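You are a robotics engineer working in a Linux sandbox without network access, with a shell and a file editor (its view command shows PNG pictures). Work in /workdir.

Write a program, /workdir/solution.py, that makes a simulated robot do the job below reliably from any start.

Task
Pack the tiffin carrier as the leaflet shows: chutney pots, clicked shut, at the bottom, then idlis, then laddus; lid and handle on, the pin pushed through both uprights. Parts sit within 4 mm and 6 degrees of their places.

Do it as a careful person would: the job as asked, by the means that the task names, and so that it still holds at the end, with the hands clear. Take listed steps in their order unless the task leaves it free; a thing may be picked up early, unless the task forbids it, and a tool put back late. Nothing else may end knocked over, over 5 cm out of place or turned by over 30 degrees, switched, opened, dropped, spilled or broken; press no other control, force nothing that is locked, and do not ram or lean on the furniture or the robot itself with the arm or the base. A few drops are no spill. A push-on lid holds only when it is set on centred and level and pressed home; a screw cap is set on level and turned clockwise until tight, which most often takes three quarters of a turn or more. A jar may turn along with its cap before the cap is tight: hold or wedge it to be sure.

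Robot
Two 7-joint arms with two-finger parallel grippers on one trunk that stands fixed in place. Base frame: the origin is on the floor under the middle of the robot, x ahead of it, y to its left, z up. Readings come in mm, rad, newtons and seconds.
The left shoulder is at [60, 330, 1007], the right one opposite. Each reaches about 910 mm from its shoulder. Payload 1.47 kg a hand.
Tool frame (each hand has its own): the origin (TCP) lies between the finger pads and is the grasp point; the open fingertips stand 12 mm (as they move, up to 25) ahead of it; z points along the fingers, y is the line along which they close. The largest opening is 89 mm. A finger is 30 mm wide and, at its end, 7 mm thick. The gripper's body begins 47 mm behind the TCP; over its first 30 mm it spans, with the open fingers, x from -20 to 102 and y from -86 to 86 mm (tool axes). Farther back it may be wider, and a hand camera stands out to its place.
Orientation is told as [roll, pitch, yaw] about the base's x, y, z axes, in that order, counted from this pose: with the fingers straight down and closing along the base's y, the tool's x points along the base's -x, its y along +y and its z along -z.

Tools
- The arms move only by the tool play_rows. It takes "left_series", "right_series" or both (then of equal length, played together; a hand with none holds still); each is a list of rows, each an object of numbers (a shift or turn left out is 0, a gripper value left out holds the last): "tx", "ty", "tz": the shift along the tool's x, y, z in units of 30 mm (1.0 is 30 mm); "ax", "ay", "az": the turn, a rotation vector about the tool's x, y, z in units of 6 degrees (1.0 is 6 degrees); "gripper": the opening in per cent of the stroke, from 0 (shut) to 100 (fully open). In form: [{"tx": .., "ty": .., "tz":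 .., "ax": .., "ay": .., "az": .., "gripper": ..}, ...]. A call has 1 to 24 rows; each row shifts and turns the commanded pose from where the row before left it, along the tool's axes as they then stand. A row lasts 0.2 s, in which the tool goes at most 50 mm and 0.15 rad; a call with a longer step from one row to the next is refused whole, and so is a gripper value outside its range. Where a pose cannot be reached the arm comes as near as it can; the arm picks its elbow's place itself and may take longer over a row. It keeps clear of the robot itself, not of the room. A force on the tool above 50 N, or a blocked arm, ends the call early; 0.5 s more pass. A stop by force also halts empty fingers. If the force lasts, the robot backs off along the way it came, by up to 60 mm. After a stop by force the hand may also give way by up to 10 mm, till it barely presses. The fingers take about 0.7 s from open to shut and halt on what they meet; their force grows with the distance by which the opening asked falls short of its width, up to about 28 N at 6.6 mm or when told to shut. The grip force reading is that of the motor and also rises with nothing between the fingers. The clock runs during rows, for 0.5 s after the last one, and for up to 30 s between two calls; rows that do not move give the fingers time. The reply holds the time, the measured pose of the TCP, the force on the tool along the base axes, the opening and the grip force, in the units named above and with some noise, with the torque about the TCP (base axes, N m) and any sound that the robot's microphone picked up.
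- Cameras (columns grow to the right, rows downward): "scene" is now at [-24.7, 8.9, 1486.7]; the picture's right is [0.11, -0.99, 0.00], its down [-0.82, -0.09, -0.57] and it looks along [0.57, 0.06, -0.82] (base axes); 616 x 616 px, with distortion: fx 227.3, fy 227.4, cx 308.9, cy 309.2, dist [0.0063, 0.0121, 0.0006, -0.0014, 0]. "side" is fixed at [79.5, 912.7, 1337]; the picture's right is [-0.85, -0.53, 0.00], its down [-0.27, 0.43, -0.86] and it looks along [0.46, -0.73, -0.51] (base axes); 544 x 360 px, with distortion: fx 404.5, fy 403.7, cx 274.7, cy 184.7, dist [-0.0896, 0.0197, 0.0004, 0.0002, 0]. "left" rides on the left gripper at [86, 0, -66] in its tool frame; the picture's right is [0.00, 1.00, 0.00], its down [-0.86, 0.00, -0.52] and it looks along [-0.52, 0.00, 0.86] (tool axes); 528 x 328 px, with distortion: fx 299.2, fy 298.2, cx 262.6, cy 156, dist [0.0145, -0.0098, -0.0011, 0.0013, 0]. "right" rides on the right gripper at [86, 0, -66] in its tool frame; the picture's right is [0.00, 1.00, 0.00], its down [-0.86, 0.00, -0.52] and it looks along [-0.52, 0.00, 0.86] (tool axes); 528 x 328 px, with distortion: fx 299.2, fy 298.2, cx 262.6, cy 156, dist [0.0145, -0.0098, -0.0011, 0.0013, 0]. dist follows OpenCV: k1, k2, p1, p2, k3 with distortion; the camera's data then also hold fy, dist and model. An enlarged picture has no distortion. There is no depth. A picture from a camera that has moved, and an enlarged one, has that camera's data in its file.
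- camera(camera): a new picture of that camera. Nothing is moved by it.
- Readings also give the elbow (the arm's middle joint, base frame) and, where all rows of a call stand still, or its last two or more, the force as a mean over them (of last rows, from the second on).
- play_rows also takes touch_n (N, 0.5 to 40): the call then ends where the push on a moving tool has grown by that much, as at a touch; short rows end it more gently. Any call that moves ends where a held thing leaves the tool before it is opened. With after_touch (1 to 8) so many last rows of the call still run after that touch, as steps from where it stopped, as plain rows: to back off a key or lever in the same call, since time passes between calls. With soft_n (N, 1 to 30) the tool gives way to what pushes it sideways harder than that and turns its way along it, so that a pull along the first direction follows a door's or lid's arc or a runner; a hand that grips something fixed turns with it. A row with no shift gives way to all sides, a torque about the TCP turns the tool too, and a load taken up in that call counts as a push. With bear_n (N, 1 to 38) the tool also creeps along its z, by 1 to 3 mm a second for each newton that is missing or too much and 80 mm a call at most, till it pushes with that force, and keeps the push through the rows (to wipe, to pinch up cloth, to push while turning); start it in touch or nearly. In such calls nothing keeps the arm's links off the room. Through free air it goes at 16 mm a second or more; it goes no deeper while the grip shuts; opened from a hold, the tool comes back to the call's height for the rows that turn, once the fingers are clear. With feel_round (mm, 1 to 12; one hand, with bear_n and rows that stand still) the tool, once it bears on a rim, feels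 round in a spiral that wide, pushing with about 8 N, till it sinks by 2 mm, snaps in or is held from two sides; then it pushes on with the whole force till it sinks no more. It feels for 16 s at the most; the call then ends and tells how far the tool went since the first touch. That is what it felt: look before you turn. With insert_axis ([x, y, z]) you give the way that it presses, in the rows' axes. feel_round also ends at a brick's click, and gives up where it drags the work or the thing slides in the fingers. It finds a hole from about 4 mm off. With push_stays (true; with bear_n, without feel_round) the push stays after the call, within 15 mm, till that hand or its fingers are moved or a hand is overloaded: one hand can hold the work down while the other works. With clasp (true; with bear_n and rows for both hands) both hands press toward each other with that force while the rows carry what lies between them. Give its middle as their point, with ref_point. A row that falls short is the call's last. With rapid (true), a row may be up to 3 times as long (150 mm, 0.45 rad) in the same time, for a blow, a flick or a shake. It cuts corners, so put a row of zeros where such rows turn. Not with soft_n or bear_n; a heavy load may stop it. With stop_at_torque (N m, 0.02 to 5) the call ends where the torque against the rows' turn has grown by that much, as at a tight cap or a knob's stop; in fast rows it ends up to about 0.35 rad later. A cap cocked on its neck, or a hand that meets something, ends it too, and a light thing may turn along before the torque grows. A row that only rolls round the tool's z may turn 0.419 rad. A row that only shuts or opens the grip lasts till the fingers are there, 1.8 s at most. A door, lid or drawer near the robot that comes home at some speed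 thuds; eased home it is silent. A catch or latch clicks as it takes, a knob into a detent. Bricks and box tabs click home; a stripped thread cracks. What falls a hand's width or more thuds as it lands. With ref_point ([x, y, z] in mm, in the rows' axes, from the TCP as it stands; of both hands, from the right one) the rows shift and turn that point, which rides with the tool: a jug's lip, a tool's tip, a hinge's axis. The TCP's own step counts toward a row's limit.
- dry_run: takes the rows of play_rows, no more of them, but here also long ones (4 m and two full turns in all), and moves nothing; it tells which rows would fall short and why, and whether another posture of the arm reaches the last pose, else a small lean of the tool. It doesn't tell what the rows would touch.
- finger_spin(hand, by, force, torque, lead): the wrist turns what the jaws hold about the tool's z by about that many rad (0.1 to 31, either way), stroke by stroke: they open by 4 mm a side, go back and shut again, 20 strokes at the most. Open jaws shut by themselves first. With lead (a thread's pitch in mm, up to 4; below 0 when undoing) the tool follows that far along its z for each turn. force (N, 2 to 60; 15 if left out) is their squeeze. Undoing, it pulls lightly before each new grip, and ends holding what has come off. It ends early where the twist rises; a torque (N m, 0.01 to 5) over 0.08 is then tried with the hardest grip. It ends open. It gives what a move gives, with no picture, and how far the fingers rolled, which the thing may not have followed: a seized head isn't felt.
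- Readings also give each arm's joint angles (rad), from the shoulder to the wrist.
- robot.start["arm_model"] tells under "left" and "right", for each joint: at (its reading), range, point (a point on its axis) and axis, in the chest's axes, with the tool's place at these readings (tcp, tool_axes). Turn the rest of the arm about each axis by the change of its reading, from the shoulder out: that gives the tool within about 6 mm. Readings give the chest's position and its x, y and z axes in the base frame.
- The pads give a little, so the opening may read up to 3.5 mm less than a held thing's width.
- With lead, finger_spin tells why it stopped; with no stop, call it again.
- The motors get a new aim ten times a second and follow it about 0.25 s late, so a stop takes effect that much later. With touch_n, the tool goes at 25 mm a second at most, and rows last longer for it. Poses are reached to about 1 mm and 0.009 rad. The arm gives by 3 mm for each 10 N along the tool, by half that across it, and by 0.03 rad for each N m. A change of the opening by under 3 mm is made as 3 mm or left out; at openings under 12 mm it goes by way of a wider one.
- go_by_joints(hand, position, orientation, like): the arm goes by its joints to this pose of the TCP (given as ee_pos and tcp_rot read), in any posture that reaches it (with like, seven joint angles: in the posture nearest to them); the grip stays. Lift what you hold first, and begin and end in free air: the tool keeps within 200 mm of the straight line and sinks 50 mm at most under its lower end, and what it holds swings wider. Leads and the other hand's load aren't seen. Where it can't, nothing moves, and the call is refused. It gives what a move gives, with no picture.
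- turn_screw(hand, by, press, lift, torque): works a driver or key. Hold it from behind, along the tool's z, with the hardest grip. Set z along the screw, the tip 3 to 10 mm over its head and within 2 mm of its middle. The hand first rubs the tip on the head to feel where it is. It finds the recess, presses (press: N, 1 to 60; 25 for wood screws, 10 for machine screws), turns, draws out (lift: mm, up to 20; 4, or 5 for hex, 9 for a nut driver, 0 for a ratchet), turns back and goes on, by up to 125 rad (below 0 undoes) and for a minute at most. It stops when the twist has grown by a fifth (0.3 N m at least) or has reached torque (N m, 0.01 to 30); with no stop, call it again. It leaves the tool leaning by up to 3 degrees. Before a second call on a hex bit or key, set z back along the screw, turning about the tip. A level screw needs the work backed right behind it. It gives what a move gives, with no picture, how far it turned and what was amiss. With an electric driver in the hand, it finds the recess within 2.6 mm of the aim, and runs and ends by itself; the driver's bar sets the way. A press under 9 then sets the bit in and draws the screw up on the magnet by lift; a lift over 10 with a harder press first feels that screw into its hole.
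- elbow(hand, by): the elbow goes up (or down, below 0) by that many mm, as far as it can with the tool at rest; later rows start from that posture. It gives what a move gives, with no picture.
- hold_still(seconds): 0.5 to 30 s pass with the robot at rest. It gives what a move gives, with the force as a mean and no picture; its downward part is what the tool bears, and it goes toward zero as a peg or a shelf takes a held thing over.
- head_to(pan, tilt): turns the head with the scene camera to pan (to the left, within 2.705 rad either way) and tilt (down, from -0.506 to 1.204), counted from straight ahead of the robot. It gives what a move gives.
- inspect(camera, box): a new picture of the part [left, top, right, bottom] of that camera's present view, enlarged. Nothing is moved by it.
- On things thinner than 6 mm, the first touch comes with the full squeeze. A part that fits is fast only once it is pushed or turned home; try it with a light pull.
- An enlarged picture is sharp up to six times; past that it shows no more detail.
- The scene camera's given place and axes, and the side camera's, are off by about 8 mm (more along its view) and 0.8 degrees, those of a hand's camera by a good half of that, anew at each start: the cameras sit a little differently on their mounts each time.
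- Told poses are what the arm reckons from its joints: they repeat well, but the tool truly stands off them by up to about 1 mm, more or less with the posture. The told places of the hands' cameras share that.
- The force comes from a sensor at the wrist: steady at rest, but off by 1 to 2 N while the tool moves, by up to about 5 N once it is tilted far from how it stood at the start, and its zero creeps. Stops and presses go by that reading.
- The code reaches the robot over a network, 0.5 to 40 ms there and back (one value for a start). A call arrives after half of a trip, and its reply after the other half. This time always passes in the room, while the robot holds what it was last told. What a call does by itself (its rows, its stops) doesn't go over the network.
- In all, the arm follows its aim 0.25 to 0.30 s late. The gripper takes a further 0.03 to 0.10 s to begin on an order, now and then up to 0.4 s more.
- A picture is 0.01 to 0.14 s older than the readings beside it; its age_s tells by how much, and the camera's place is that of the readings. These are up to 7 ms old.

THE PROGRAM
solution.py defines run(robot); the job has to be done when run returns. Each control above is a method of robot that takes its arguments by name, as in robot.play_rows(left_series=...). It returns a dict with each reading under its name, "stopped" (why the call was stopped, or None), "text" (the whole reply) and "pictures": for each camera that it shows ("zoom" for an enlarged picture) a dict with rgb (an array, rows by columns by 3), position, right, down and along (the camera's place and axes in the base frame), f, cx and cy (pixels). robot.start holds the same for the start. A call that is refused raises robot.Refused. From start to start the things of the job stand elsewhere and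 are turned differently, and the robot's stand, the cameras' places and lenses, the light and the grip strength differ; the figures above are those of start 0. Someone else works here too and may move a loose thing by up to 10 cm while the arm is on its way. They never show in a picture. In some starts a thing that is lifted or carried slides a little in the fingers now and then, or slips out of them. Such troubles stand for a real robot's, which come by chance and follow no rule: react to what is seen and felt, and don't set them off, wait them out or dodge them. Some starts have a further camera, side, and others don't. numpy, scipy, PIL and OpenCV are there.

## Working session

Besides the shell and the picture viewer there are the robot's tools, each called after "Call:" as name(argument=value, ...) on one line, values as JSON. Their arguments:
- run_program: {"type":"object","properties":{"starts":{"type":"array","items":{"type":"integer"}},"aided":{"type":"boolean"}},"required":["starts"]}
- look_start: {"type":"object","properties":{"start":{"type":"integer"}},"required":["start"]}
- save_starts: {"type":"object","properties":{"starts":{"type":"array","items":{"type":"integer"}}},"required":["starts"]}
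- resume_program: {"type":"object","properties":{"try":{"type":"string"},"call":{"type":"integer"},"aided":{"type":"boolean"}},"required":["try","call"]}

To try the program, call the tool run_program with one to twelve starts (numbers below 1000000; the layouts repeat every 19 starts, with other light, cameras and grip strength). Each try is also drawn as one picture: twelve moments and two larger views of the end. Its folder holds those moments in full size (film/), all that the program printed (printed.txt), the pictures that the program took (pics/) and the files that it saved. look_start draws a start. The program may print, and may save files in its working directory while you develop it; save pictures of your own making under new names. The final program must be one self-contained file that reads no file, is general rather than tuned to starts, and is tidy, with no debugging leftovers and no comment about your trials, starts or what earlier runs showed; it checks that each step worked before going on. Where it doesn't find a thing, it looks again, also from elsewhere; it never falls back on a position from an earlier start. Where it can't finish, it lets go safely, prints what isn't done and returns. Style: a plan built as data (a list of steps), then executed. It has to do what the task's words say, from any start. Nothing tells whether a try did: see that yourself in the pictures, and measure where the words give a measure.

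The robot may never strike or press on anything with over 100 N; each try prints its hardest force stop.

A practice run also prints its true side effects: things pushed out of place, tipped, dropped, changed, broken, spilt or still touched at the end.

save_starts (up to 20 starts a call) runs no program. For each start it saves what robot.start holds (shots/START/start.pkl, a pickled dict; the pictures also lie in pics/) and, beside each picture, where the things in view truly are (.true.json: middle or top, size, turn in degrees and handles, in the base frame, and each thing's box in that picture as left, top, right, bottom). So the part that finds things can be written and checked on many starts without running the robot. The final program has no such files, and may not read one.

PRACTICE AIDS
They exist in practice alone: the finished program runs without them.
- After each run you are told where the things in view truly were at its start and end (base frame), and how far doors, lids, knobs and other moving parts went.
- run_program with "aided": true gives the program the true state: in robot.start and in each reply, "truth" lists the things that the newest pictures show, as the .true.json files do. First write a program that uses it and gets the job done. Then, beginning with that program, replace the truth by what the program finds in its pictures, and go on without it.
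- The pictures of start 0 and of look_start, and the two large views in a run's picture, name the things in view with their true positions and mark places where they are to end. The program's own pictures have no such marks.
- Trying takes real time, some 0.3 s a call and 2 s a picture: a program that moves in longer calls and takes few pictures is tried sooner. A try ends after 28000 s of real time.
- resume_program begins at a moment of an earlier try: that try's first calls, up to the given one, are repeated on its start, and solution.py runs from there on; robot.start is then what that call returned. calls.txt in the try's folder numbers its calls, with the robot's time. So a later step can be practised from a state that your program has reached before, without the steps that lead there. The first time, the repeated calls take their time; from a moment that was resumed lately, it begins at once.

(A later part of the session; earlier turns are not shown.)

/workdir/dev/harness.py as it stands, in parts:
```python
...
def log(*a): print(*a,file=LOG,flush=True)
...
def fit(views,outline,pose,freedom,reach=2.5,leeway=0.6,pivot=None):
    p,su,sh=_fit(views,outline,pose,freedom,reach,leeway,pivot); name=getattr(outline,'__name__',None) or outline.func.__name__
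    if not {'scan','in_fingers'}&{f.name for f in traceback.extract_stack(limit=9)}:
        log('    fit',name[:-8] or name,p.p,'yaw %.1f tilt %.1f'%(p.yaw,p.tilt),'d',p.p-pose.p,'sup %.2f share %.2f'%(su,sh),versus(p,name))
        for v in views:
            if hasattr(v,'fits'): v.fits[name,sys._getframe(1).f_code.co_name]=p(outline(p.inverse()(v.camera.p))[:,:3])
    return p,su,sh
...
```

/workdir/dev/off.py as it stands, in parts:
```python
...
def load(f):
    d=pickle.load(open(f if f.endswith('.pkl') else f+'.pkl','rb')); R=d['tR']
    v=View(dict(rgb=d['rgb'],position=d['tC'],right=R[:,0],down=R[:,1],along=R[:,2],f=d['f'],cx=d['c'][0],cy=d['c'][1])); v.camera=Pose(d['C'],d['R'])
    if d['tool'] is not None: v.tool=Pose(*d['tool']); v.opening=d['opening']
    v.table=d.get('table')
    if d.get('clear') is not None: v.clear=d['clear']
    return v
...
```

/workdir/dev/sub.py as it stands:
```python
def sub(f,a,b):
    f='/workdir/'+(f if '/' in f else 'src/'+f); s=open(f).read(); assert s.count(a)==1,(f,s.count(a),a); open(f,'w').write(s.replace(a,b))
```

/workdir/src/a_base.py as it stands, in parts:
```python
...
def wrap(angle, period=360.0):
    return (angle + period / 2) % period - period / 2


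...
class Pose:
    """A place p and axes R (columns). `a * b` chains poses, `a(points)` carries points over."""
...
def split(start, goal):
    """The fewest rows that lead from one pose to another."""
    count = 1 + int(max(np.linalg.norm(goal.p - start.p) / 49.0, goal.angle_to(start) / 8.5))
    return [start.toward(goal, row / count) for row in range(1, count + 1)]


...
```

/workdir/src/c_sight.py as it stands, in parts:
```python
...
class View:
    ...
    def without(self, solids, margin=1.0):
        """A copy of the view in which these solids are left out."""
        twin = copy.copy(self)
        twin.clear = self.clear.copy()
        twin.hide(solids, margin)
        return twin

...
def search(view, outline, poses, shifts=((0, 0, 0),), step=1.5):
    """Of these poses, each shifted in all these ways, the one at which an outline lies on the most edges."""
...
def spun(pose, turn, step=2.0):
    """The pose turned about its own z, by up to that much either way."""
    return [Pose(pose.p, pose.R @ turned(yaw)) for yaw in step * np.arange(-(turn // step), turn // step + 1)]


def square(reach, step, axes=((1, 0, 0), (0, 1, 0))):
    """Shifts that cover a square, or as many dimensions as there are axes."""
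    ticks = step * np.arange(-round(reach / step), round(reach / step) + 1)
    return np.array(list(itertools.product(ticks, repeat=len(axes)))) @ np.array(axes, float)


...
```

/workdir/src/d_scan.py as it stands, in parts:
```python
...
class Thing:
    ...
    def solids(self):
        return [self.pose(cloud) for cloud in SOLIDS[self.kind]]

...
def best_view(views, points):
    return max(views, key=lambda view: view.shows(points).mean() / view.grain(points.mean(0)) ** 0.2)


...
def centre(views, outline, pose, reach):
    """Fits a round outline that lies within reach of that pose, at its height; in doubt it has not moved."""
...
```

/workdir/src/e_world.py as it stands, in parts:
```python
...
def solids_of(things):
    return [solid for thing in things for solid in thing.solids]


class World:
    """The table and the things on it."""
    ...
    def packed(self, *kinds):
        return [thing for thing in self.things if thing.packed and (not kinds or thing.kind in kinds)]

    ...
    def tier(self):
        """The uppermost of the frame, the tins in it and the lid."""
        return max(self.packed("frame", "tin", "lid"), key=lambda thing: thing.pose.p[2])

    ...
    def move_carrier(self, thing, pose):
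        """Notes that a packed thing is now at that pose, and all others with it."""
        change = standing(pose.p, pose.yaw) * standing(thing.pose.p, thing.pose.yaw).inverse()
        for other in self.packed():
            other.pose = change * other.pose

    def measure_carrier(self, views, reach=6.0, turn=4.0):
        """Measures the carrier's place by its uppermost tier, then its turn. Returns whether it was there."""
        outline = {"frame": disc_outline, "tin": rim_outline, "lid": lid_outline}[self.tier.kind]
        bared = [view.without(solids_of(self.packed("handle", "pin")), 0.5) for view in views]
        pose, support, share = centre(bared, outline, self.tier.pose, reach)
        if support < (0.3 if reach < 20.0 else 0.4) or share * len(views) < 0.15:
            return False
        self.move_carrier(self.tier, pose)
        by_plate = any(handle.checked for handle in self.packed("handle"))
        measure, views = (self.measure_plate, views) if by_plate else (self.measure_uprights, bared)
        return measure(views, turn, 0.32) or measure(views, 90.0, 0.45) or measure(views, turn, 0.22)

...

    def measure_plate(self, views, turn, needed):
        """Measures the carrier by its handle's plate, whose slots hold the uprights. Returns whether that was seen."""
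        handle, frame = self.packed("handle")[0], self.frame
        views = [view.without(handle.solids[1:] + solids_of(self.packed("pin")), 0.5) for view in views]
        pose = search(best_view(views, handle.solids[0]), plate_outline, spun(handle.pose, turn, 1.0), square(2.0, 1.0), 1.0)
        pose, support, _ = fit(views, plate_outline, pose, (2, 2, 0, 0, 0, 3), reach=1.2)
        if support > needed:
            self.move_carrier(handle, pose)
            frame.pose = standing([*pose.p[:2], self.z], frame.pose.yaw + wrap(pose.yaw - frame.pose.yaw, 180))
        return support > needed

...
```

View /tmp/a.png

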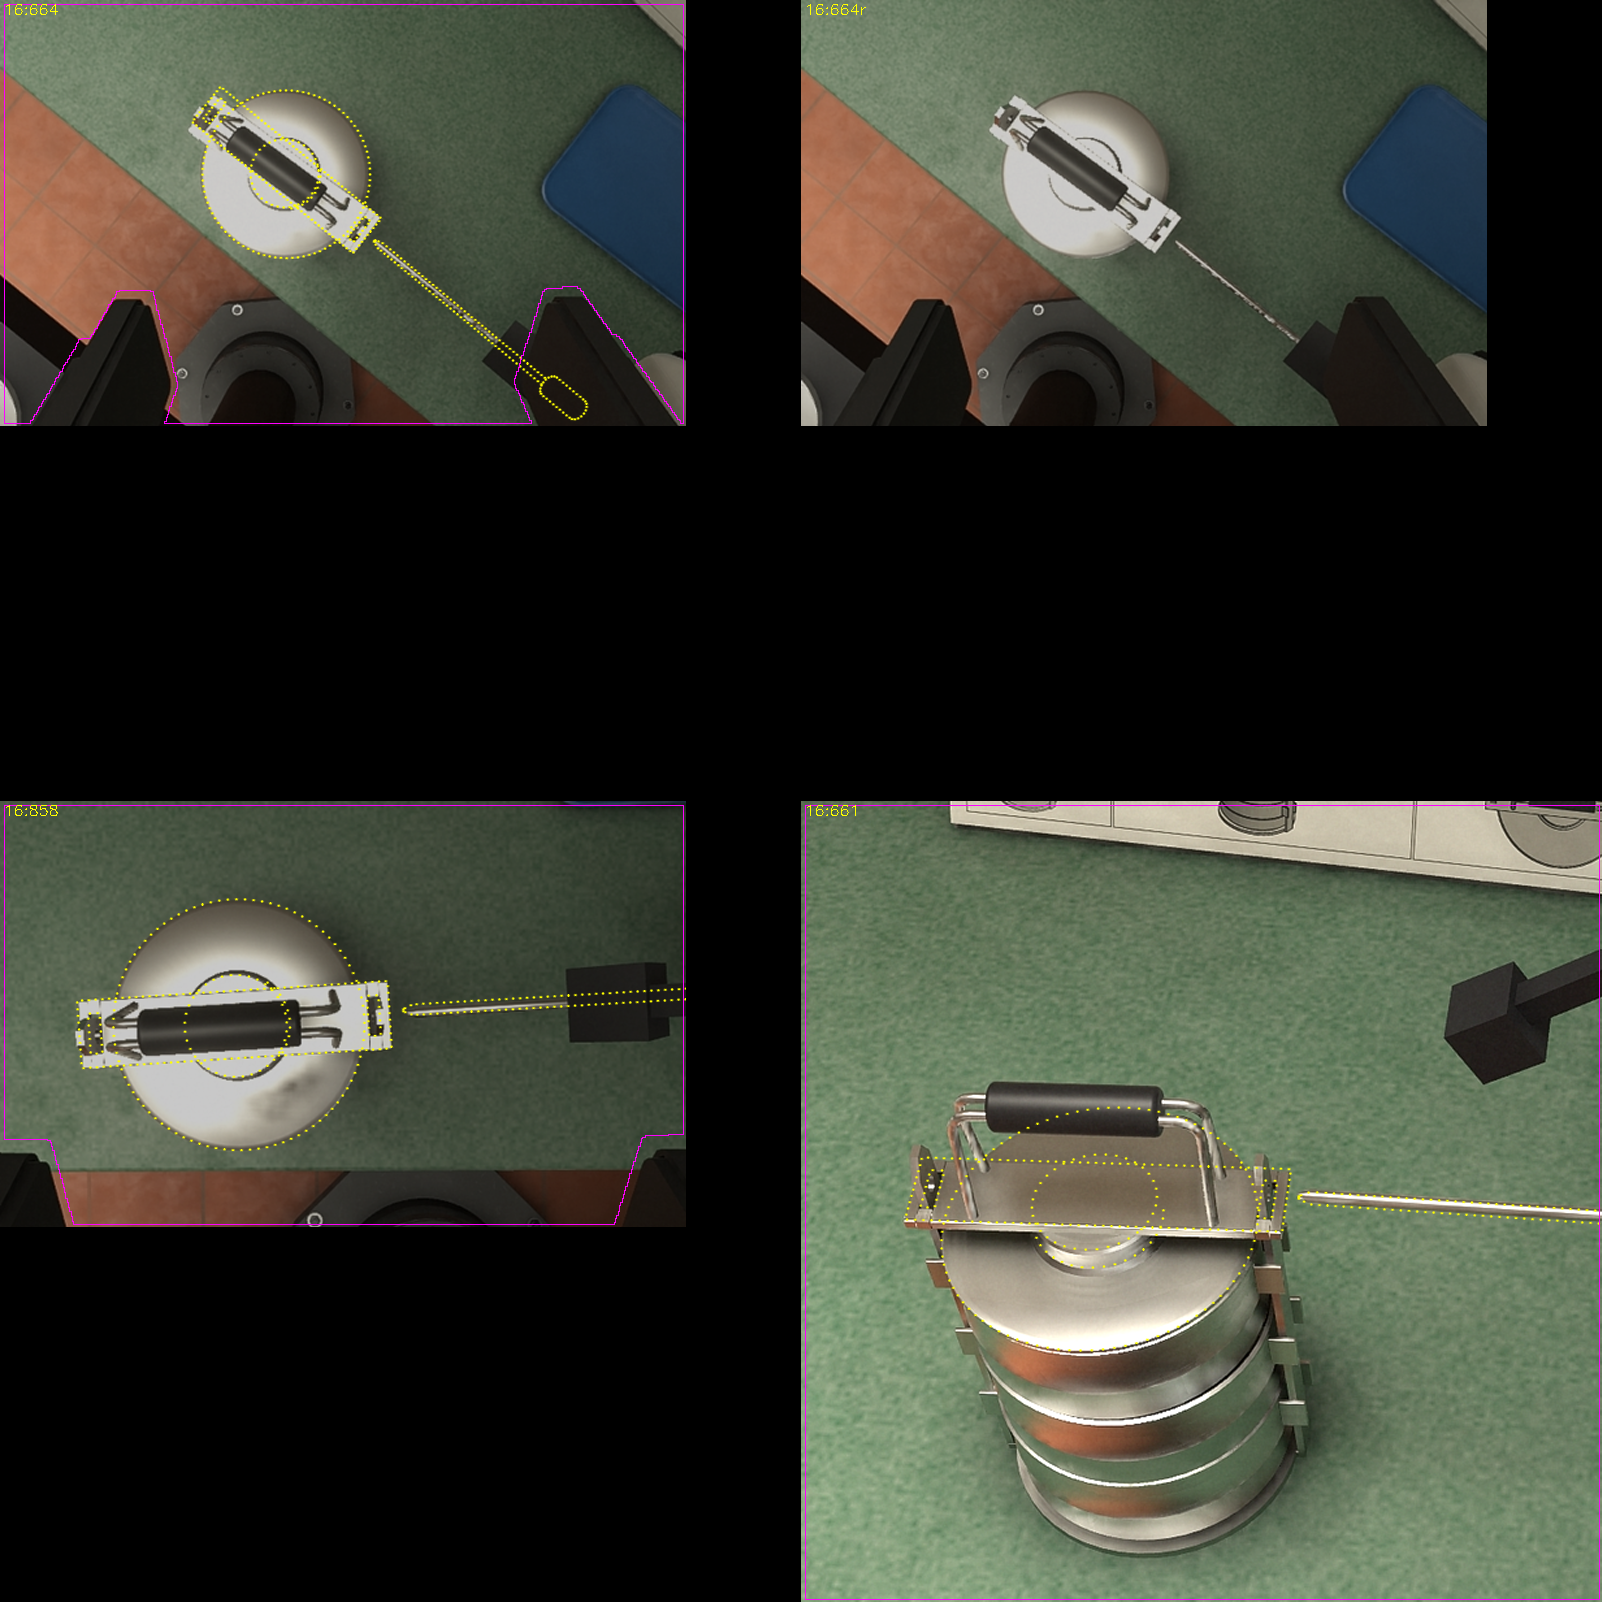

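```bash
cd /workdir; cat > /tmp/p1.py <<'E'
import glob,re,collections
import numpy as np
C=collections.defaultdict(list)
for f in sorted(glob.glob('runs/05[0-4]*/log.txt')):
    cam=None;n=0;on=False
    for l in open(f):
        if l.startswith('===== 20'): on=True
        m=re.match(r'(\d+) PIC (scene|left|right)',l)
        if m: n,cam=m.groups()
        m=re.search(r'fit plate .* sup ([\d.]+) share ([\d.]+) ERR handle \[(.*)\] (-?\d+)',l)
        if m and on:
            e=[float(x) for x in m[3].split()]; C[cam].append((f.split('/')[1],n,float(m[1]),e[0],e[1],int(m[4])))
for c,L in C.items():
    print(c,len(L),collections.Counter(abs(x[5]) for x in L),'sup',np.percentile([x[2] for x in L],[0,10,50,90]))
    for x in L:
        if abs(x[5])>=2 or np.hypot(x[3],x[4])>2.5: print('  ',x)
E
python3 /tmp/p1.py; grep -n "^def search" -A28 src/c_sight.py; grep -n "^def fit" -A48 src/c_sight.py
```

```text
scene 147 Counter({0: 122, 1: 14, 9: 5, 5: 2, 2: 2, 3: 1, 6: 1}) sup [0.31  0.448 0.55  0.72 ]
   ('050_start57', '613', 0.56, 2.5, 1.0, 0)
   ('050_start57', '625', 0.5, 2.6, 0.8, 0)
   ('050_start58', '651', 0.31, -1.2, 3.4, -1)
   ('050_start58', '651', 0.41, 3.2, 3.3, -9)
   ('050_start58', '663', 0.34, -2.9, 3.9, -1)
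   ('050_start58', '681', 0.33, 2.3, 3.2, -5)
   ('050_start58', '683', 0.41, 3.2, 3.4, -9)
   ('050_start58', '689', 0.32, -0.5, 3.5, -3)
   ('050_start58', '689', 0.43, 3.1, 3.1, -9)
   ('050_start58', '701', 0.39, 3.1, 3.5, -6)
   ('050_start58', '719', 0.43, 3.2, 3.3, -9)
   ('050_start58', '722', 0.41, 3.1, 3.5, -9)
   ('050_start58', '728', 0.32, -0.6, 3.5, -2)
   ('050_start58', '740', 0.37, -1.8, 2.6, -2)
   ('050_start79', '594', 0.54, 2.3, 1.4, 0)
   ('051_start74', '613', 0.65, 3.3, 1.0, 0)
   ('051_start74', '615', 0.64, 3.3, 0.9, 0)
   ('051_start74', '624', 0.55, 3.4, 1.0, 0)
   ('052_start87', '594', 0.53, 2.5, 0.2, 0)
   ('052_start87', '596', 0.48, 2.5, 0.2, 0)
   ('052_start87', '605', 0.46, 2.6, 0.1, 0)
   ('053_start104', '679', 0.54, 2.7, -0.5, -1)
   ('053_start104', '681', 0.55, 2.8, -0.6, -1)
   ('053_start104', '690', 0.51, 2.7, -0.4, -1)
   ('053_start108', '651', 0.37, -4.5, -0.3, -5)
left 96 Counter({0: 75, 1: 10, 3: 7, 6: 2, 2: 2}) sup [0.31  0.44  0.655 0.75 ]
   ('050_start58', '686', 0.31, 1.5, 8.6, -6)
   ('050_start58', '686', 0.61, 0.6, 7.5, 0)
   ('050_start58', '725', 0.31, 1.6, 8.6, -6)
   ('050_start58', '725', 0.67, 0.5, 4.4, 0)
   ('050_start58', '731', 0.71, 0.6, 4.1, 0)
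   ('051_start74', '631', 0.54, 3.0, 1.9, -1)
   ('054_start116', '658', 0.44, 2.0, 0.7, -3)
   ('054_start116', '664', 0.44, 2.0, 0.5, -3)
   ('054_start116', '682', 0.44, 2.6, 1.4, -3)
   ('054_start116', '711', 0.44, 2.8, 0.9, -2)
   ('054_start116', '766', 0.42, 1.6, 1.0, -3)
   ('054_start116', '772', 0.44, 1.8, 0.9, -3)
   ('054_start116', '789', 0.41, 1.8, 0.9, -3)
   ('054_start116', '807', 0.41, 1.8, 1.4, -3)
   ('054_start116', '872', 0.41, 2.0, 0.9, -2)
164:def search(view, outline, poses, shifts=((0, 0, 0),), step=1.5):
165-    """Of these poses, each shifted in all these ways, the one at which an outline lies on the most edges."""
166-    sigma = min((1.0, 1.6, 2.5, 4.0, 6.5), key=lambda s: abs(s - 0.55 * step / view.grain(poses[0].p)))
167-    shifts, best = np.array(shifts, float), (-1.0, poses[0])
168-    for start in poses:
169-        samples = outline(start.inverse()(view.camera.p))
170-        samples = samples[::1 + len(samples) // 200]
171-        points = start(samples[:, :3])
172-        spots = view.pixels(points + shifts[:, None])
173-        normals = view.trace(points, samples[:, 3:6] @ start.R.T)[1]
174-        found = np.where(sample(view.clear, spots) > 0, np.tanh(view.contrast(spots, normals, sigma) / 3.0), 0.15)
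175-        scores = found @ samples[:, 6] / (samples[:, 6].sum() + 1e-6)
176-        if scores.max() > best[0]:
177-            best = (scores.max(), start.shifted(shifts[scores.argmax()]))
178-    return best[1]
179-
180-
181-def spun(pose, turn, step=2.0):
182-    """The pose turned about its own z, by up to that much either way."""
183-    return [Pose(pose.p, pose.R @ turned(yaw)) for yaw in step * np.arange(-(turn // step), turn // step + 1)]
184-
185-
186-def square(reach, step, axes=((1, 0, 0), (0, 1, 0))):
187-    """Shifts that cover a square, or as many dimensions as there are axes."""
188-    ticks = step * np.arange(-round(reach / step), round(reach / step) + 1)
189-    return np.array(list(itertools.product(ticks, repeat=len(axes)))) @ np.array(axes, float)
190-
191-
192-def nearest_edges(view, samples, pose, reach):
204:def fit(views, outline, pose, freedom, reach=2.5, leeway=0.6, pivot=None):
205-    """Draws an outline onto the nearest edges in these views. Freedom is told in the axes of the pivot, or the pose.
206-
207-    Returns the pose, the share of the outline in view that lies on edges, and the share that is in view.
208-    """
209-    free, pivot = np.flatnonzero(freedom), pivot or pose
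210-    from_pivot = pivot.inverse() * pose
211-    spread, values = np.array(freedom, float)[free], np.zeros(len(free))
212-
213-    def moved(change):
214-        full = np.zeros(6)
215-        full[free] = change
216-        return pivot * Pose(full[:3], Rotation.from_rotvec(full[3:], degrees=True).as_matrix()) * from_pivot
217-
218-    for span in (reach, reach, reach / 2, leeway, leeway, leeway):
219-        now, tally = moved(values), np.zeros(3)
220-        probes = [moved(values + 0.05 * axis) for axis in np.eye(len(free))]
221-        normal_matrix, pull = np.diag(spread ** -2.0), -values / spread ** 2
222-        for view in views:
223-            samples = outline(now.inverse()(view.camera.p))
224-            tally[2] += samples[:, 6].sum()
225-            samples = samples[view.shows(now(samples[:, :3]))]
226-            if len(samples) == 0:
227-                continue
228-            grain = view.grain(now(samples[:, :3]).mean(0))
229-            width = max(span / grain, 1.0)
230-            spots, normals, offsets, clarity = nearest_edges(view, samples, now, 1.5 * width)
231-            slopes = np.column_stack([np.sum((view.pixels(p(samples[:, :3])) - spots) * normals, 1) / 0.05 for p in probes])
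232-            weights = samples[:, 6] * clarity / (1 + (1.5 * offsets / width) ** 2) * grain ** 2 / 1.5
233-            normal_matrix += slopes.T @ (weights[:, None] * slopes)
234-            pull += slopes.T @ (weights * offsets)
235-            tally[:2] += [samples[:, 6] @ (clarity * (np.abs(offsets) <= max(width, 1.4))), samples[:, 6].sum()]
236-        values = values + np.linalg.solve(normal_matrix, pull)
237-    return moved(values), tally[0] / (tally[1] + 1e-6), tally[1] / (tally[2] + 1e-6)
238-
239-
240-# ---------------------------------------------------------------- calibration
241-
242-def speckle(view, chart, z):
243-    """The table's fine texture from above, and where it is seen."""
244-    seen = (view.from_above(chart, z, view.coloured("table")) > 0.5).astype(np.uint8)
245-    seen = cv2.erode(cv2.morphologyEx(seen, cv2.MORPH_CLOSE, disc_kernel(1)), disc_kernel(3)).astype(np.float32)
246-    light = np.log(view.from_above(chart, z).sum(-1) + 3.0) * seen
247-
248-    def mean(sigma):
249-        return cv2.GaussianBlur(light, (0, 0), sigma) / (cv2.GaussianBlur(seen, (0, 0), sigma) + 1e-3)
250-
251-    return np.clip(mean(0.9) - mean(4.0), -0.05, 0.05) * seen, seen
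252-
```

```bash
cd /workdir; cat dev/off.py; cat > /tmp/p2.py <<'E'
exec(open('/workdir/dev/off.py').read())
import glob,re,collections
R=collections.defaultdict(list)
for f in sorted(glob.glob('/workdir/runs/05[0-4]*/log.txt')):
    on=False; ns=[]
    for l in open(f):
        if l.startswith('===== 20'): on=True
        m=re.match(r'(\d+) PIC (scene|left|right)',l)
        if m: n,cam=m.groups()
        if on and 'fit plate' in l and (n,cam) not in ns: ns.append((n,cam))
    for n,cam in ns:
        p=f[:-7]+'v/%03d.pkl'%int(n); d=pickle.load(open(p,'rb')); v=load(p)
        if not d['truth']: continue
        T=d['truth']; T=T['things'] if isinstance(T,dict) else T; H=[t for t in T if 'handle' in t['name']]
        if not H: continue
        H=H[0]
        w=World(np.array([[0,0,740.]]*3)); w.things=[Thing(a,Pose(q,M),b,b) for a,q,M,b in d['world']]
        if not w.packed('handle'): continue
        h=w.packed('handle')[0]; bared=v.without(solids_of(w.packed('handle','pin')),0.5)
        pose,su,sh=centre([bared],lid_outline,w.tier.pose,8.0)
        if su<0.3: continue
        prior=h.pose; w.move_carrier(w.tier,pose)
        va=v.without(h.solids[1:]+solids_of(w.packed('pin')),0.5); vb=v.without(solids_of(w.packed('pin')),0.5)
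        def go(view,o,start,s=True):
            q=search(view,o,spun(start,4.0,1.0),square(2.0,1.0),1.0) if s else start
            return fit([view],o,q,(2,2,0,0,0,3),reach=1.2)
        far=go(va,plate_outline,h.pose); near=go(va,plate_outline,h.pose,False); both=go(vb,handle_outline,h.pose)
        ref=fit([va],plate_outline,both[0],(2,2,0,0,0,3),reach=1.2)
        out={'A':far,'near':near,'B':far if far[1]>near[1]+0.06 else near,'C':both,'D':ref}
        for k,(q,su,_) in out.items(): R[cam,k].append((f.split('/')[-2],n,wrap(q.yaw-H['yaw'],180),*(q.p[:2]-H['centre'][:2]),su))
for k,L in sorted(R.items()):
    A=np.array([x[2:] for x in L]); print(k,len(L),'|yaw|>1.5:',(abs(A[:,0])>1.5).sum(),'med',np.median(abs(A[:,0])).round(2),'pos>2.5',(np.hypot(A[:,1],A[:,2])>2.5).sum(),'sup',np.percentile(A[:,3],[0,10,50]).round(2),[(x[0][-3:],x[1],round(x[2],1),round(x[5],2)) for x in L if abs(x[2])>1.5][:9])
E
time python3 /tmp/p2.py
```

```text
import sys,pickle,glob,json; sys.path.insert(0,'/workdir')
exec(''.join(open(f).read() for f in sorted(glob.glob('/workdir/src/*.py')))+open('/workdir/dev/dbg.py').read())
def load(f):
    d=pickle.load(open(f if f.endswith('.pkl') else f+'.pkl','rb')); R=d['tR']
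    v=View(dict(rgb=d['rgb'],position=d['tC'],right=R[:,0],down=R[:,1],along=R[:,2],f=d['f'],cx=d['c'][0],cy=d['c'][1])); v.camera=Pose(d['C'],d['R'])
    if d['tool'] is not None: v.tool=Pose(*d['tool']); v.opening=d['opening']
    v.table=d.get('table')
    if d.get('clear') is not None: v.clear=d['clear']
    return v
def startview(i,c):
    p=pickle.load(open(f'/workdir/shots/{i}/start.pkl','rb'))['pictures'][c]
    K=np.array([[p['f'],0,p['cx']],[0,p['fy'],p['cy']],[0,0,1]]); K2=K.copy(); K2[1,1]=p['f']
    return View(dict(p,rgb=cv2.undistort(p['rgb'],K,p['dist'],None,K2)))
def draw(v,lines,k=2,gain=1.0,col=(0,255,255)):
    im=cv2.resize(np.clip(v.rgb[:,:,::-1]*gain,0,255).astype(np.uint8),None,fx=k,fy=k,interpolation=cv2.INTER_CUBIC)
    for P in lines:
        for q in (v.pixels(np.atleast_2d(P))+.5)*k-.5:
            if abs(q).max()<1e4: cv2.circle(im,tuple(int(a) for a in (q*16).round()),10,col,-1,cv2.LINE_AA,4)
    return im
def sheet(ims,cols,out='/tmp/a.png'):
    H=max(i.shape[0] for i in ims);W=max(i.shape[1] for i in ims); M=np.zeros((-(-len(ims)//cols)*H,cols*W,3),np.uint8)
    for k,i in enumerate(ims): M[k//cols*H:k//cols*H+i.shape[0],k%cols*W:k%cols*W+i.shape[1]]=i if i.ndim==3 else i[...,None]
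    cv2.imwrite(out,M)
def label(im,t):
    im=np.ascontiguousarray(im); cv2.putText(im,str(t),(3,14),0,0.5,(0,255,255),1); return im
def gradn(v,P,Tn,sig=0.8):
    if not hasattr(v,'_g'):
        L=cv2.GaussianBlur(np.log(v.rgb+10),(0,0),sig); v._g=(cv2.Sobel(L,-1,1,0)/8,cv2.Sobel(L,-1,0,1)/8)
    a=v.pixels(P); t=v.pixels(P+Tn)-a; t/=np.linalg.norm(t,axis=-1,keepdims=True); a=a.astype(np.float32)
    gx,gy=(cv2.remap(g,a[...,0],a[...,1],cv2.INTER_LINEAR) for g in v._g)
    return np.sqrt(((gx*t[...,1:]-gy*t[...,:1])**2).mean(-1))
def rzmap(vs,c,rs,zs):
    th=np.radians(np.arange(0,360,3)); out=np.zeros((len(zs),len(rs)))
    for i,z in enumerate(zs):
        P=np.stack([c[0]+np.outer(rs,np.cos(th)),c[1]+np.outer(rs,np.sin(th)),np.full((len(rs),len(th)),z)],-1); T=np.stack([-np.sin(th),np.cos(th),0*th],-1)*.1
        out[i]=sum(np.tanh(gradn(v,P,T)/.05).mean(1) for v in vs)/len(vs)
    return out
def plane(v,O,ax,ay,w,h,k,gain=1.5,step=5):
    O,ax,ay=map(np.array,(O,ax,ay)); U,V=np.meshgrid(np.arange(w[0],w[1],1/k),np.arange(h[0],h[1],1/k))
    uv=v.pixels(O+U[...,None]*ax+V[...,None]*ay).astype(np.float32)
    im=np.clip(cv2.remap(v.rgb,uv[...,0],uv[...,1],cv2.INTER_CUBIC)[:,:,::-1]*gain,0,255).astype(np.uint8).copy()
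    for a in range(int(np.ceil(w[0]/step))*step,int(w[1]),step):
        x=int((a-w[0])*k); cv2.putText(im,str(a),(x-8,im.shape[0]-3),0,.35,(0,255,255))
        for b in range(int(np.ceil(h[0]/step))*step,int(h[1]),step): cv2.circle(im,(x,int((b-h[0])*k)),1,(0,255,255),-1)
    for b in range(int(np.ceil(h[0]/step))*step,int(h[1]),step): cv2.putText(im,str(b),(0,int((b-h[0])*k)+4),0,.35,(0,255,255))
    return im

def show(v,items,k=1,gain=1.0):
    return draw(v,[p(o(p.inverse()(v.camera.p))[::2,:3]) for o,p in items],k,gain)
SETS=sorted(glob.glob('/workdir/runs/013_*'))+['/workdir/runs/012_start22']
import os
NAMES={'frame':'frame','tin':'tin','pot':'pot','idli':'idli','laddu':'laddu','lid':'lid','handle':'handle','pin':'pin'}
def truths(things):
    out=[]
    for t in things:
        k=[n for n in NAMES if n in t['name'].split()]
        if not k: continue
        k=k[0]; c=np.array([*t['centre'][:2],t['foot_top_z'][0]],float); y=t['yaw']
        if k=='pin': y=y-90; c[2]=t['centre'][2]
        out.append((k,standing(c,y)))
    return out
def calview(d,name,side,cal):
    v=load(f'{d}/{name}'); p,R,z,col=cal[d,side]; v.camera=v.told*Pose(p,R); v.table=col; return v
def hide_fingers(v):
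    v.hide([v.tool(block(*b,100)) for b in finger_boxes(v.opening)])
('left', 'A') 94 |yaw|>1.5: 12 med 0.24 pos>2.5 6 sup [0.3 0.5 0.7] [('t58', '686', np.float64(-5.9), np.float64(0.31)), ('t58', '725', np.float64(-5.8), np.float64(0.3)), ('107', '575', np.float64(-2.8), np.float64(0.48)), ('116', '658', np.float64(-2.7), np.float64(0.46)), ('116', '664', np.float64(-2.8), np.float64(0.45)), ('116', '682', np.float64(-2.6), np.float64(0.45)), ('116', '711', np.float64(-2.4), np.float64(0.43)), ('116', '766', np.float64(-2.6), np.float64(0.43)), ('116', '772', np.float64(-2.6), np.float64(0.44))]
('left', 'B') 94 |yaw|>1.5: 2 med 0.23 pos>2.5 3 sup [0.3 0.5 0.7] [('t58', '686', np.float64(-5.9), np.float64(0.31)), ('t58', '725', np.float64(-5.8), np.float64(0.3))]
('left', 'C') 94 |yaw|>1.5: 2 med 0.24 pos>2.5 3 sup [0.3 0.7 0.8] [('t58', '686', np.float64(-5.9), np.float64(0.29)), ('t58', '725', np.float64(-5.8), np.float64(0.28))]
('left', 'D') 94 |yaw|>1.5: 2 med 0.23 pos>2.5 3 sup [0.3 0.5 0.7] [('t58', '686', np.float64(-6.0), np.float64(0.31)), ('t58', '725', np.float64(-5.9), np.float64(0.32))]
('left', 'near') 94 |yaw|>1.5: 3 med 0.23 pos>2.5 4 sup [0.2 0.5 0.7] [('t58', '686', np.float64(-9.5), np.float64(0.2)), ('t58', '725', np.float64(-9.4), np.float64(0.22)), ('108', '658', np.float64(-5.0), np.float64(0.22))]
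('scene', 'A') 142 |yaw|>1.5: 8 med 0.24 pos>2.5 21 sup [0.  0.5 0.6] [('t58', '681', np.float64(-4.7), np.float64(0.33)), ('t58', '683', np.float64(-9.4), np.float64(0.41)), ('t58', '689', np.float64(-2.6), np.float64(0.32)), ('t58', '719', np.float64(-9.4), np.float64(0.43)), ('t58', '722', np.float64(-9.3), np.float64(0.41)), ('t58', '728', np.float64(-2.0), np.float64(0.32)), ('t58', '740', np.float64(-1.9), np.float64(0.39)), ('116', '743', np.float64(-2.4), np.float64(0.0))]
('scene', 'B') 142 |yaw|>1.5: 8 med 0.27 pos>2.5 21 sup [0.  0.5 0.6] [('t58', '681', np.float64(-4.7), np.float64(0.33)), ('t58', '683', np.float64(-9.4), np.float64(0.41)), ('t58', '689', np.float64(-2.6), np.float64(0.32)), ('t58', '719', np.float64(-9.4), np.float64(0.43)), ('t58', '722', np.float64(-9.3), np.float64(0.41)), ('t58', '728', np.float64(-2.0), np.float64(0.32)), ('t58', '740', np.float64(-1.9), np.float64(0.38)), ('116', '743', np.float64(-2.4), np.float64(0.0))]
('scene', 'C') 142 |yaw|>1.5: 8 med 0.25 pos>2.5 12 sup [0.1 0.5 0.6] [('t58', '651', np.float64(-1.7), np.float64(0.29)), ('t58', '681', np.float64(-5.1), np.float64(0.29)), ('t58', '683', np.float64(-9.4), np.float64(0.38)), ('t58', '689', np.float64(-4.7), np.float64(0.29)), ('t58', '719', np.float64(-9.3), np.float64(0.39)), ('t58', '722', np.float64(-9.3), np.float64(0.37)), ('t58', '728', np.float64(-4.4), np.float64(0.27)), ('116', '743', np.float64(2.5), np.float64(0.11))]
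('scene', 'D') 142 |yaw|>1.5: 7 med 0.23 pos>2.5 21 sup [0.1 0.5 0.6] [('t58', '681', np.float64(-4.7), np.float64(0.32)), ('t58', '683', np.float64(-9.4), np.float64(0.41)), ('t58', '689', np.float64(-4.7), np.float64(0.3)), ('t58', '719', np.float64(-9.4), np.float64(0.42)), ('t58', '722', np.float64(-9.3), np.float64(0.4)), ('t58', '728', np.float64(-4.6), np.float64(0.29)), ('116', '743', np.float64(2.5), np.float64(0.05))]
('scene', 'near') 142 |yaw|>1.5: 12 med 0.27 pos>2.5 21 sup [0.  0.4 0.6] [('t58', '651', np.float64(2.2), np.float64(0.24)), ('t58', '683', np.float64(-6.1), np.float64(0.26)), ('t58', '719', np.float64(-6.4), np.float64(0.25)), ('t58', '722', np.float64(-10.9), np.float64(0.24)), ('t58', '740', np.float64(-1.9), np.float64(0.38)), ('116', '661', np.float64(-2.1), np.float64(0.41)), ('116', '679', np.float64(-2.1), np.float64(0.42)), ('116', '708', np.float64(-1.8), np.float64(0.4)), ('116', '743', np.float64(-2.4), np.float64(0.0))]
real	0m35.491s
user	0m34.422s
sys	0m0.971s
```

```bash
cd /workdir; cat > /tmp/e1.py <<'E'
exec(open('/workdir/dev/sub.py').read())
sub('e_world.py','''        by_plate = any(handle.checked for handle in self.packed("handle"))
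        measure, views = (self.measure_plate, views) if by_plate else (self.measure_uprights, bared)
''','''        by_handle = any(handle.checked for handle in self.packed("handle"))
        measure, views = (self.measure_handle, views) if by_handle else (self.measure_uprights, bared)
''')
sub('e_world.py','''    def measure_plate(self, views, turn, needed):
        """Measures the carrier by its handle's plate, whose slots hold the uprights. Returns whether that was seen."""
        handle, frame = self.packed("handle")[0], self.frame
        views = [view.without(handle.solids[1:] + solids_of(self.packed("pin")), 0.5) for view in views]
        pose = search(best_view(views, handle.solids[0]), plate_outline, spun(handle.pose, turn, 1.0), square(2.0, 1.0), 1.0)
        pose, support, _ = fit(views, plate_outline, pose, (2, 2, 0, 0, 0, 3), reach=1.2)
''','''    def measure_handle(self, views, turn, needed):
        """Measures the carrier by its handle, whose slots hold the uprights. Returns whether that was seen."""
        handle, frame = self.packed("handle")[0], self.frame
        views = [view.without(solids_of(self.packed("pin")), 0.5) for view in views]
        pose = search(best_view(views, handle.solids[0]), handle_outline, spun(handle.pose, turn, 1.0), square(2.0, 1.0), 1.0)
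        pose, support, _ = fit(views, handle_outline, pose, (2, 2, 0, 0, 0, 3), reach=1.2)
''')
E
python3 /tmp/e1.py; grep -n "plate_outline" src/*.py; grep -n "TROUBLE\|=====" runs/054_start118/log.txt | cut -c1-110
```

```text
src/b_shapes.py:178:def plate_outline(_eye):
src/b_shapes.py:187:    return np.vstack([plate_outline(eye), contour(SOLIDS["handle"][1], eye)])
1:===== 0 look at the table try 0 call 0 t 0 cpu 0
72:===== 1 stand the frame within reach try 0 call 52 t 70.8 cpu 17
86:!!! TROUBLE the carrier is not where it was
87:===== 1 stand the frame within reach try 1 call 58 t 90.5 cpu 18
123:===== 2 put tin 1 in the frame try 0 call 77 t 127.0 cpu 26
174:===== 3 pack pot 1 try 0 call 103 t 171.9 cpu 28
186:!!! TROUBLE no hand can bring the pot to its place
187:===== 3 pack pot 1 try 1 call 103 t 171.9 cpu 51
247:===== 4 pack pot 2 try 0 call 134 t 244.7 cpu 62
303:===== 5 pack pot 3 try 0 call 161 t 286.6 cpu 66
362:===== 6 click on cap 1 try 0 call 188 t 328.6 cpu 70
436:===== 7 click on cap 2 try 0 call 227 t 385.9 cpu 74
507:===== 8 click on cap 3 try 0 call 263 t 441.5 cpu 78
578:===== 9 stand the carrier within reach of the tray try 0 call 299 t 494.7 cpu 82
608:===== 10 put tin 2 in the frame try 0 call 314 t 518.3 cpu 83
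659:===== 11 pack idli 1 try 0 call 340 t 564.5 cpu 84
714:===== 12 pack idli 2 try 0 call 373 t 612.9 cpu 87
771:===== 13 pack idli 3 try 0 call 405 t 659.1 cpu 90
830:===== 14 put tin 3 in the frame try 0 call 436 t 704.7 cpu 93
880:===== 15 pack laddu 1 try 0 call 461 t 745.0 cpu 95
931:===== 16 pack laddu 2 try 0 call 490 t 788.1 cpu 99
988:===== 17 pack laddu 3 try 0 call 522 t 831.9 cpu 102
1047:===== 18 put the lid on try 0 call 553 t 876.3 cpu 104
1094:===== 19 put the handle on try 0 call 578 t 916.6 cpu 105
1139:===== 20 push the pin through try 0 call 601 t 949.9 cpu 106
1195:===== 21 clear the hands try 0 call 630 t 1006.2 cpu 108
```

```bash
cd /workdir; sed -n '72,122p;174,196p' runs/054_start118/log.txt | grep -v "PIC aim" | cut -c1-170
```

```text
===== 1 stand the frame within reach try 0 call 52 t 70.8 cpu 17
53 play l 14  t 87.3 [648.   50.1 988. ] [-116.3    0.2    0. ] F [-0.1  0.3  0.2] w 25.9 0.1 E257,217,1199 
54 hold [-0.1, 0.1, 0.2] 0.1 [0.0, 0.0, -0.2] 0.0 
55 PIC left
    fit disc [704.2  22.  739.8] yaw -26.3 tilt 0.0 d [ 0.5 -0.7  0. ] sup 0.96 share 1.00 ERR frame [ 0.2 -0.  -0.2] 1 tilt 0
    fit disc [704.2  22.  739.8] yaw -26.3 tilt 0.0 d [0.  0.3 0. ] sup 0.96 share 1.00 ERR frame [ 0.2 -0.  -0.2] 1 tilt 0
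    fit upright [704.2  21.9 739.8] yaw -26.5 tilt 0.0 d [ 0. -0.  0.] sup 0.82 share 1.00 ERR frame [ 0.2 -0.1 -0.2] 0 tilt 0
56 play l 1  t 89.5 [648.3  49.7 957.7] [-116.3    0.2   -0.1] F [ 0.4  0.3 -0.1] w 25.9 0.0 E255,215,1201 
57 hold [0.3, 0.3, 0.4] 0.0 [-0.2, 0.0, -0.1] 0.0 
58 PIC left
    fit disc [703.2  22.1 739.8] yaw -26.5 tilt 0.0 d [-1.   0.1  0. ] sup 0.03 share 1.00 
    fit disc [698.9  17.3 739.8] yaw -26.5 tilt 0.0 d [ 0.2 -0.1  0. ] sup 0.03 share 1.00 
!!! TROUBLE the carrier is not where it was
===== 1 stand the frame within reach try 1 call 58 t 90.5 cpu 18
59 play l 14  t 94.1 [ 381.3  342.  1199.8] [-120.1   -0.3    0.3] F [0.  0.2 0. ] w 25.9 0.1 E-7,391,1291 
60 play l 1  t 94.8 [ 380.5  340.4 1199.7] [-120.1    0.1   -0.1] F [0.1 0.2 0.1] w 25.9 0.1 E-7,390,1291 
61 PIC scene
62 PIC scene
63 PIC scene
    fit disc [704.9  21.8 739.8] yaw -26.5 tilt 0.0 d [ 0.7 -0.2  0. ] sup 0.04 share 0.33 
    fit disc [696.7  13.7 739.8] yaw -26.5 tilt 0.0 d [0.8 0.7 0. ] sup 0.06 share 0.33 
64 play r 19  t 107.4 [707.2  49.4 992.8] [-116.    19.9    0.1] F [ 0.1  0.  -0.4] w 25.9 0.1 E304,-231,1145 
65 hold [0.1, 0.3, 0.2] 0.0 [-0.1, 0.2, -0.2] 0.1 
66 PIC right
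    fit disc [768.1  28.1 739.8] yaw -26.1 tilt 0.0 d [ 0.  -0.3  0. ] sup 0.90 share 1.00 ERR frame [ 0.1  0.1 -0.2] -0 tilt 0
    fit disc [768.1  28.1 739.8] yaw -26.1 tilt 0.0 d [-0.5  0.7  0. ] sup 0.90 share 1.00 ERR frame [ 0.1  0.1 -0.2] -0 tilt 0
    fit upright [768.1  28.1 739.8] yaw -26.4 tilt 0.0 d [ 0. -0.  0.] sup 0.79 share 1.00 ERR frame [ 0.1  0.1 -0.2] -0 tilt 0
67 play r 1  t 109.4 [712.1  53.  965.8] [-116.6   20.2    0.3] F [-0.6  0.   1.1] w 25.9 0.0 E307,-231,1142 
68 hold [0.1, 0.3, 0.2] 0.0 [-0.4, 0.4, -0.6] 0.1 
69 PIC right
    fit disc [767.8  28.  739.8] yaw -26.4 tilt 0.0 d [-0.2 -0.1  0. ] sup 0.96 share 0.93 ERR frame [-0.2 -0.  -0.2] -0 tilt 0
    fit disc [767.8  28.  739.8] yaw -26.4 tilt 0.0 d [ 0.3 -0.6  0. ] sup 0.96 share 0.93 ERR frame [-0.2 -0.  -0.2] -0 tilt 0
    fit upright [767.9  28.  739.8] yaw -26.4 tilt 0.0 d [ 0. -0.  0.] sup 0.81 share 0.86 ERR frame [-0.1 -0.  -0.2] -0 tilt 0
70 play r 12 {'touch_n': 4.0} t 113.9 [710.5  51.2 908.3] [-116.1   19.9    0.1] F [-0.2  0.3 -0.2] w 25.9 0.1 E310,-241,1142 
    short -3.4
71 play r 2  t 115.2 [710.6  51.1 908.2] [-116.2   19.9    0.1] F [ 0.2  0.1 -0.1] w 2.9 25.6 E310,-241,1142 
72 play r 23  t 121.1 [649.4  56.1 917.9] [-179.9   20.1   -0.2] F [-0.1  0.1 -4. ] w 2.9 25.4 E236,-200,1208 
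73 play r 8 {'touch_n': 4.0} t 123.3 [649.7  56.2 908.3] [-179.8   20.     0.2] F [-0.1  0.5 -2.4] w 2.9 25.1 E239,-199,1205 ['stopped in row 8 ']
    short -2.4
74 play r 2  t 124.5 [649.2  55.2 909.1] [-179.8   20.     0.2] F [ 0.   0.3 -0.1] w 25.9 0.0 E238,-198,1205 
75 play r 5  t 126.0 [649.   54.8 991.8] [-179.8   20.     0.2] F [-0.1  0.  -0.6] w 25.9 0.0 E230,-204,1216 
76 hold [0.0, 0.2, 0.2] 0.0 [-0.2, 0.1, -0.3] 0.0 
77 PIC right
    fit disc [654.4  -5.3 739.8] yaw -89.9 tilt 0.0 d [1.5 2.1 0. ] sup 0.96 share 1.00 ERR frame [-0.6  0.7 -0.2] 0 tilt 0
    fit disc [654.4  -5.3 739.8] yaw -89.9 tilt 0.0 d [-0.3  0.3  0. ] sup 0.96 share 1.00 ERR frame [-0.6  0.7 -0.2] 0 tilt 0
    fit upright [654.4  -5.3 739.8] yaw -89.6 tilt 0.0 d [ 0. -0.  0.] sup 0.78 share 1.00 ERR frame [-0.6  0.7 -0.2] 0 tilt 0
===== 3 pack pot 1 try 0 call 103 t 171.9 cpu 28
  plan pot [576.1  47.8 739.8] None 2.8 s
  plan pot [571.1 134.6 739.8] None 2.2 s
  plan pot [619.1 231.2 739.8] None 2.2 s
  plan pot [576.1  47.8 739.8] ('left', array([149.8,   0. ,   0. ]), array([165.,   0.,   0.]), np.float64(2.0)) 1.8 s
  plan pot [555.2  14.9 739.8] None 2.1 s
  plan pot [576.1  47.8 739.8] ('left', array([149.8,   0. ,   0. ]), array([30.,  0.,  0.]), np.float64(2.0)) 1.7 s
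  plan pot [535.2  -5.1 739.8] None 2.6 s
  plan pot [576.1  47.8 739.8] ('left', array([149.8,   0. ,   0. ]), array([-105.,    0.,    0.]), np.float64(2.1)) 1.3 s
  plan pot [455.2  14.9 739.8] None 2.6 s
  plan pot [576.1  47.8 739.8] ('left', array([149.8,   0. ,   0. ]), array([15.,  0.,  0.]), np.float64(2.1)) 1.7 s
  plan pot [435.2  74.9 739.8] None 2.5 s
!!! TROUBLE no hand can bring the pot to its place
===== 3 pack pot 1 try 1 call 103 t 171.9 cpu 51
104 play l 14  t 199.1 [ 377.9  339.4 1199.3] [120.3   0.1  -0.3] F [0.  0.4 0.1] w 88.9 0.1 E-11,385,1290 
105 play l 1  t 199.9 [ 380.7  339.9 1200.2] [119.8  -0.1   0.2] F [0.  0.4 0.3] w 88.9 0.1 E-7,383,1292 
106 PIC scene
107 PIC scene
108 PIC scene
    fit rim [653.8  -4.8 743.8] yaw -90.0 tilt 0.0 d [-1.2  0.4  0. ] sup 0.72 share 0.33 ERR tin [-1.2  0.2 -0.2] 0 tilt 0
    fit rim [653.8  -4.8 743.8] yaw -90.0 tilt 0.0 d [-1.2  0.4  0. ] sup 0.72 share 0.33 ERR tin [-1.2  0.2 -0.2] 0 tilt 0
    fit upright [652.8  -5.7 739.8] yaw -91.4 tilt 0.0 d [-0.3  0.1  0. ] sup 0.74 share 0.33 ERR frame [-2.2  0.3 -0.2] -1 tilt 0
  plan pot [576.4  47.6 739.8] ('left', array([135.,   8.,   0.]), array([178.6,   8. ,   0. ]), np.float64(10.2)) 3.2 s
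```

```bash
cd /workdir; cat > /tmp/p3.py <<'E'
import glob,re,collections
import numpy as np
out=[]
for f in sorted(glob.glob('runs/05[0-4]*/log.txt')):
    step=0;pos={};cost={};none=0
    for l in open(f):
        m=re.match(r'===== (\d+)',l)
        if m: step=int(m[1])
        m=re.search(r'fit upright \[(.*?)\]',l)
        if m: pos[step]=[float(x) for x in m[1].split()][:2]
        m=re.search(r'plan (\w+) .*float64\(([\d.]+)\)\)',l)
        if m: cost[m[1]]=max(cost.get(m[1],0),float(m[2]))
        if re.search(r'plan \w+ .* None',l): none+=1
    n=int(f.split('start')[1].split('/')[0])
    d=lambda p:[round(np.hypot(p[0]-60,p[1]-s)) for s in (330,-330)] if p else None
    out.append((n%19,n,pos.get(3),d(pos.get(3)),d(pos.get(12)),none,{k:round(v) for k,v in cost.items() if v>9}))
for o in sorted(out): print(*o)
E
python3 /tmp/p3.py
```

```text
Traceback (most recent call last):
  File "/tmp/p3.py", line 17, in <module>
    for o in sorted(out): print(*o)
             ~~~~~~^^^^^
TypeError: '<' not supported between instances of 'list' and 'NoneType'
```

```bash
cd /workdir; sed -i 's/for o in sorted(out)/for o in sorted(out,key=lambda o:o[:2])/' /tmp/p3.py; python3 /tmp/p3.py | grep -v None
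```

```text
0 57 [592.1, 43.4] [604, 650] [502, 625] 1 {'cap': 20, 'idli': 12}
0 114 [591.6, 41.0] [605, 648] [495, 621] 0 {'pot': 9, 'cap': 19, 'idli': 12}
1 58 [629.0, 55.2] [632, 687] [632, 687] 4 {'pot': 10, 'cap': 15, 'idli': 14, 'laddu': 15}
2 78 [606.6, 102.8] [592, 697] [592, 697] 4 {'pot': 9, 'cap': 12, 'idli': 11, 'laddu': 10}
2 97 [606.9, 102.4] [592, 697] [593, 697] 4 {'cap': 12, 'idli': 11, 'laddu': 10}
2 116 [609.6, 108.2] [593, 703] [417, 676] 1 {'pot': 9, 'cap': 13, 'idli': 13}
3 79 [493.9, 124.7] [480, 629] [480, 628] 0 {'cap': 14, 'idli': 10}
3 98 [492.2, 125.1] [478, 628] [478, 628] 0 {'pot': 10, 'cap': 12, 'idli': 10}
3 117 [491.8, 127.0] [477, 629] [477, 629] 0 {'pot': 10, 'cap': 16, 'idli': 9}
4 99 [649.1, -9.8] [680, 670] [588, 627] 0 {'pot': 11, 'cap': 14, 'idli': 11}
4 118 [654.9, -4.9] [683, 678] [591, 627] 7 {'pot': 12, 'cap': 15, 'idli': 10}
5 81 [586.6, 4.2] [619, 624] [620, 623] 0 {'cap': 12, 'idli': 11}
5 100 [584.4, 5.3] [617, 622] [616, 623] 0 {'pot': 10, 'cap': 14, 'idli': 10}
5 119 [585.9, -1.0] [621, 620] [622, 620] 0 {'cap': 14, 'idli': 11}
6 63 [561.6, 44.3] [577, 626] [580, 625] 0 {'pot': 10, 'cap': 19}
6 101 [561.5, 42.5] [578, 625] [579, 625] 0 {'pot': 9, 'cap': 12, 'idli': 10}
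6 120 [561.8, 42.3] [578, 625] [579, 626] 0 {'pot': 10, 'cap': 13}
7 83 [548.3, 53.6] [561, 621] [560, 622] 0 {'cap': 11, 'idli': 9}
7 102 [548.1, 54.7] [560, 621] [559, 620] 0 {'pot': 10, 'cap': 13, 'idli': 9}
7 121 [549.2, 58.4] [560, 625] [560, 625] 0 {'cap': 12, 'idli': 10}
8 122 [546.9, 140.0] [523, 677] [503, 623] 5 {'pot': 11, 'cap': 12, 'idli': 14}
9 85 [617.5, 37.1] [630, 668] [509, 646] 0 {'pot': 10, 'cap': 16, 'idli': 15}
9 104 [619.0, 35.9] [632, 668] [474, 642] 0 {'pot': 10, 'cap': 12, 'idli': 15}
9 123 [616.5, 37.3] [629, 667] [523, 650] 0 {'pot': 10, 'cap': 12, 'idli': 15}
10 86 [604.0, 20.0] [626, 647] [507, 630] 0 {'pot': 10, 'cap': 12, 'idli': 12}
10 105 [603.1, 24.5] [623, 649] [508, 625] 0 {'cap': 13, 'idli': 11}
11 87 [594.9, -9.8] [634, 623] [634, 624] 0 {'pot': 9, 'cap': 11, 'idli': 11}
11 106 [600.6, -5.3] [636, 631] [636, 631] 0 {'cap': 12, 'idli': 11}
12 88 [576.0, 44.2] [590, 637] [548, 624] 0 {'pot': 10, 'cap': 16}
12 107 [575.1, 44.9] [589, 637] [551, 624] 0 {'pot': 10, 'cap': 17}
13 89 [650.9, 98.1] [635, 730] [460, 650] 8 {'pot': 9, 'cap': 13, 'idli': 13}
13 108 [652.1, 93.8] [637, 728] [459, 638] 1 {'pot': 9, 'cap': 11, 'idli': 12}
14 71 [526.2, 89.0] [525, 627] [526, 627] 0 {'pot': 9, 'cap': 16}
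14 90 [531.2, 94.6] [527, 634] [527, 634] 0 {'pot': 10, 'cap': 14}
14 109 [532.5, 93.0] [529, 634] [529, 636] 0 {'pot': 9, 'cap': 13, 'idli': 10}
15 72 [521.5, 69.2] [530, 610] [530, 609] 0 {'cap': 16, 'idli': 9}
15 91 [584.0, -6.1] [623, 616] [623, 617] 0 {'cap': 12, 'idli': 9}
15 110 [585.0, -5.3] [623, 617] [623, 617] 0 {'cap': 14, 'idli': 9}
17 74 [587.0, 36.8] [603, 642] [604, 643] 0 {'cap': 11, 'idli': 11}
17 93 [582.9, 36.3] [600, 638] [599, 639] 0 {'pot': 10, 'cap': 14, 'idli': 10}
17 112 [586.6, 34.5] [604, 640] [604, 640] 0 {'pot': 9, 'cap': 16, 'idli': 11}
18 75 [517.2, 61.3] [530, 602] [529, 602] 0 {'pot': 9, 'cap': 16}
18 94 [608.0, 84.8] [600, 687] [553, 621] 0 {'pot': 10, 'cap': 13}
18 113 [516.7, 61.9] [530, 602] [530, 603] 0 {'pot': 9, 'cap': 13}
```

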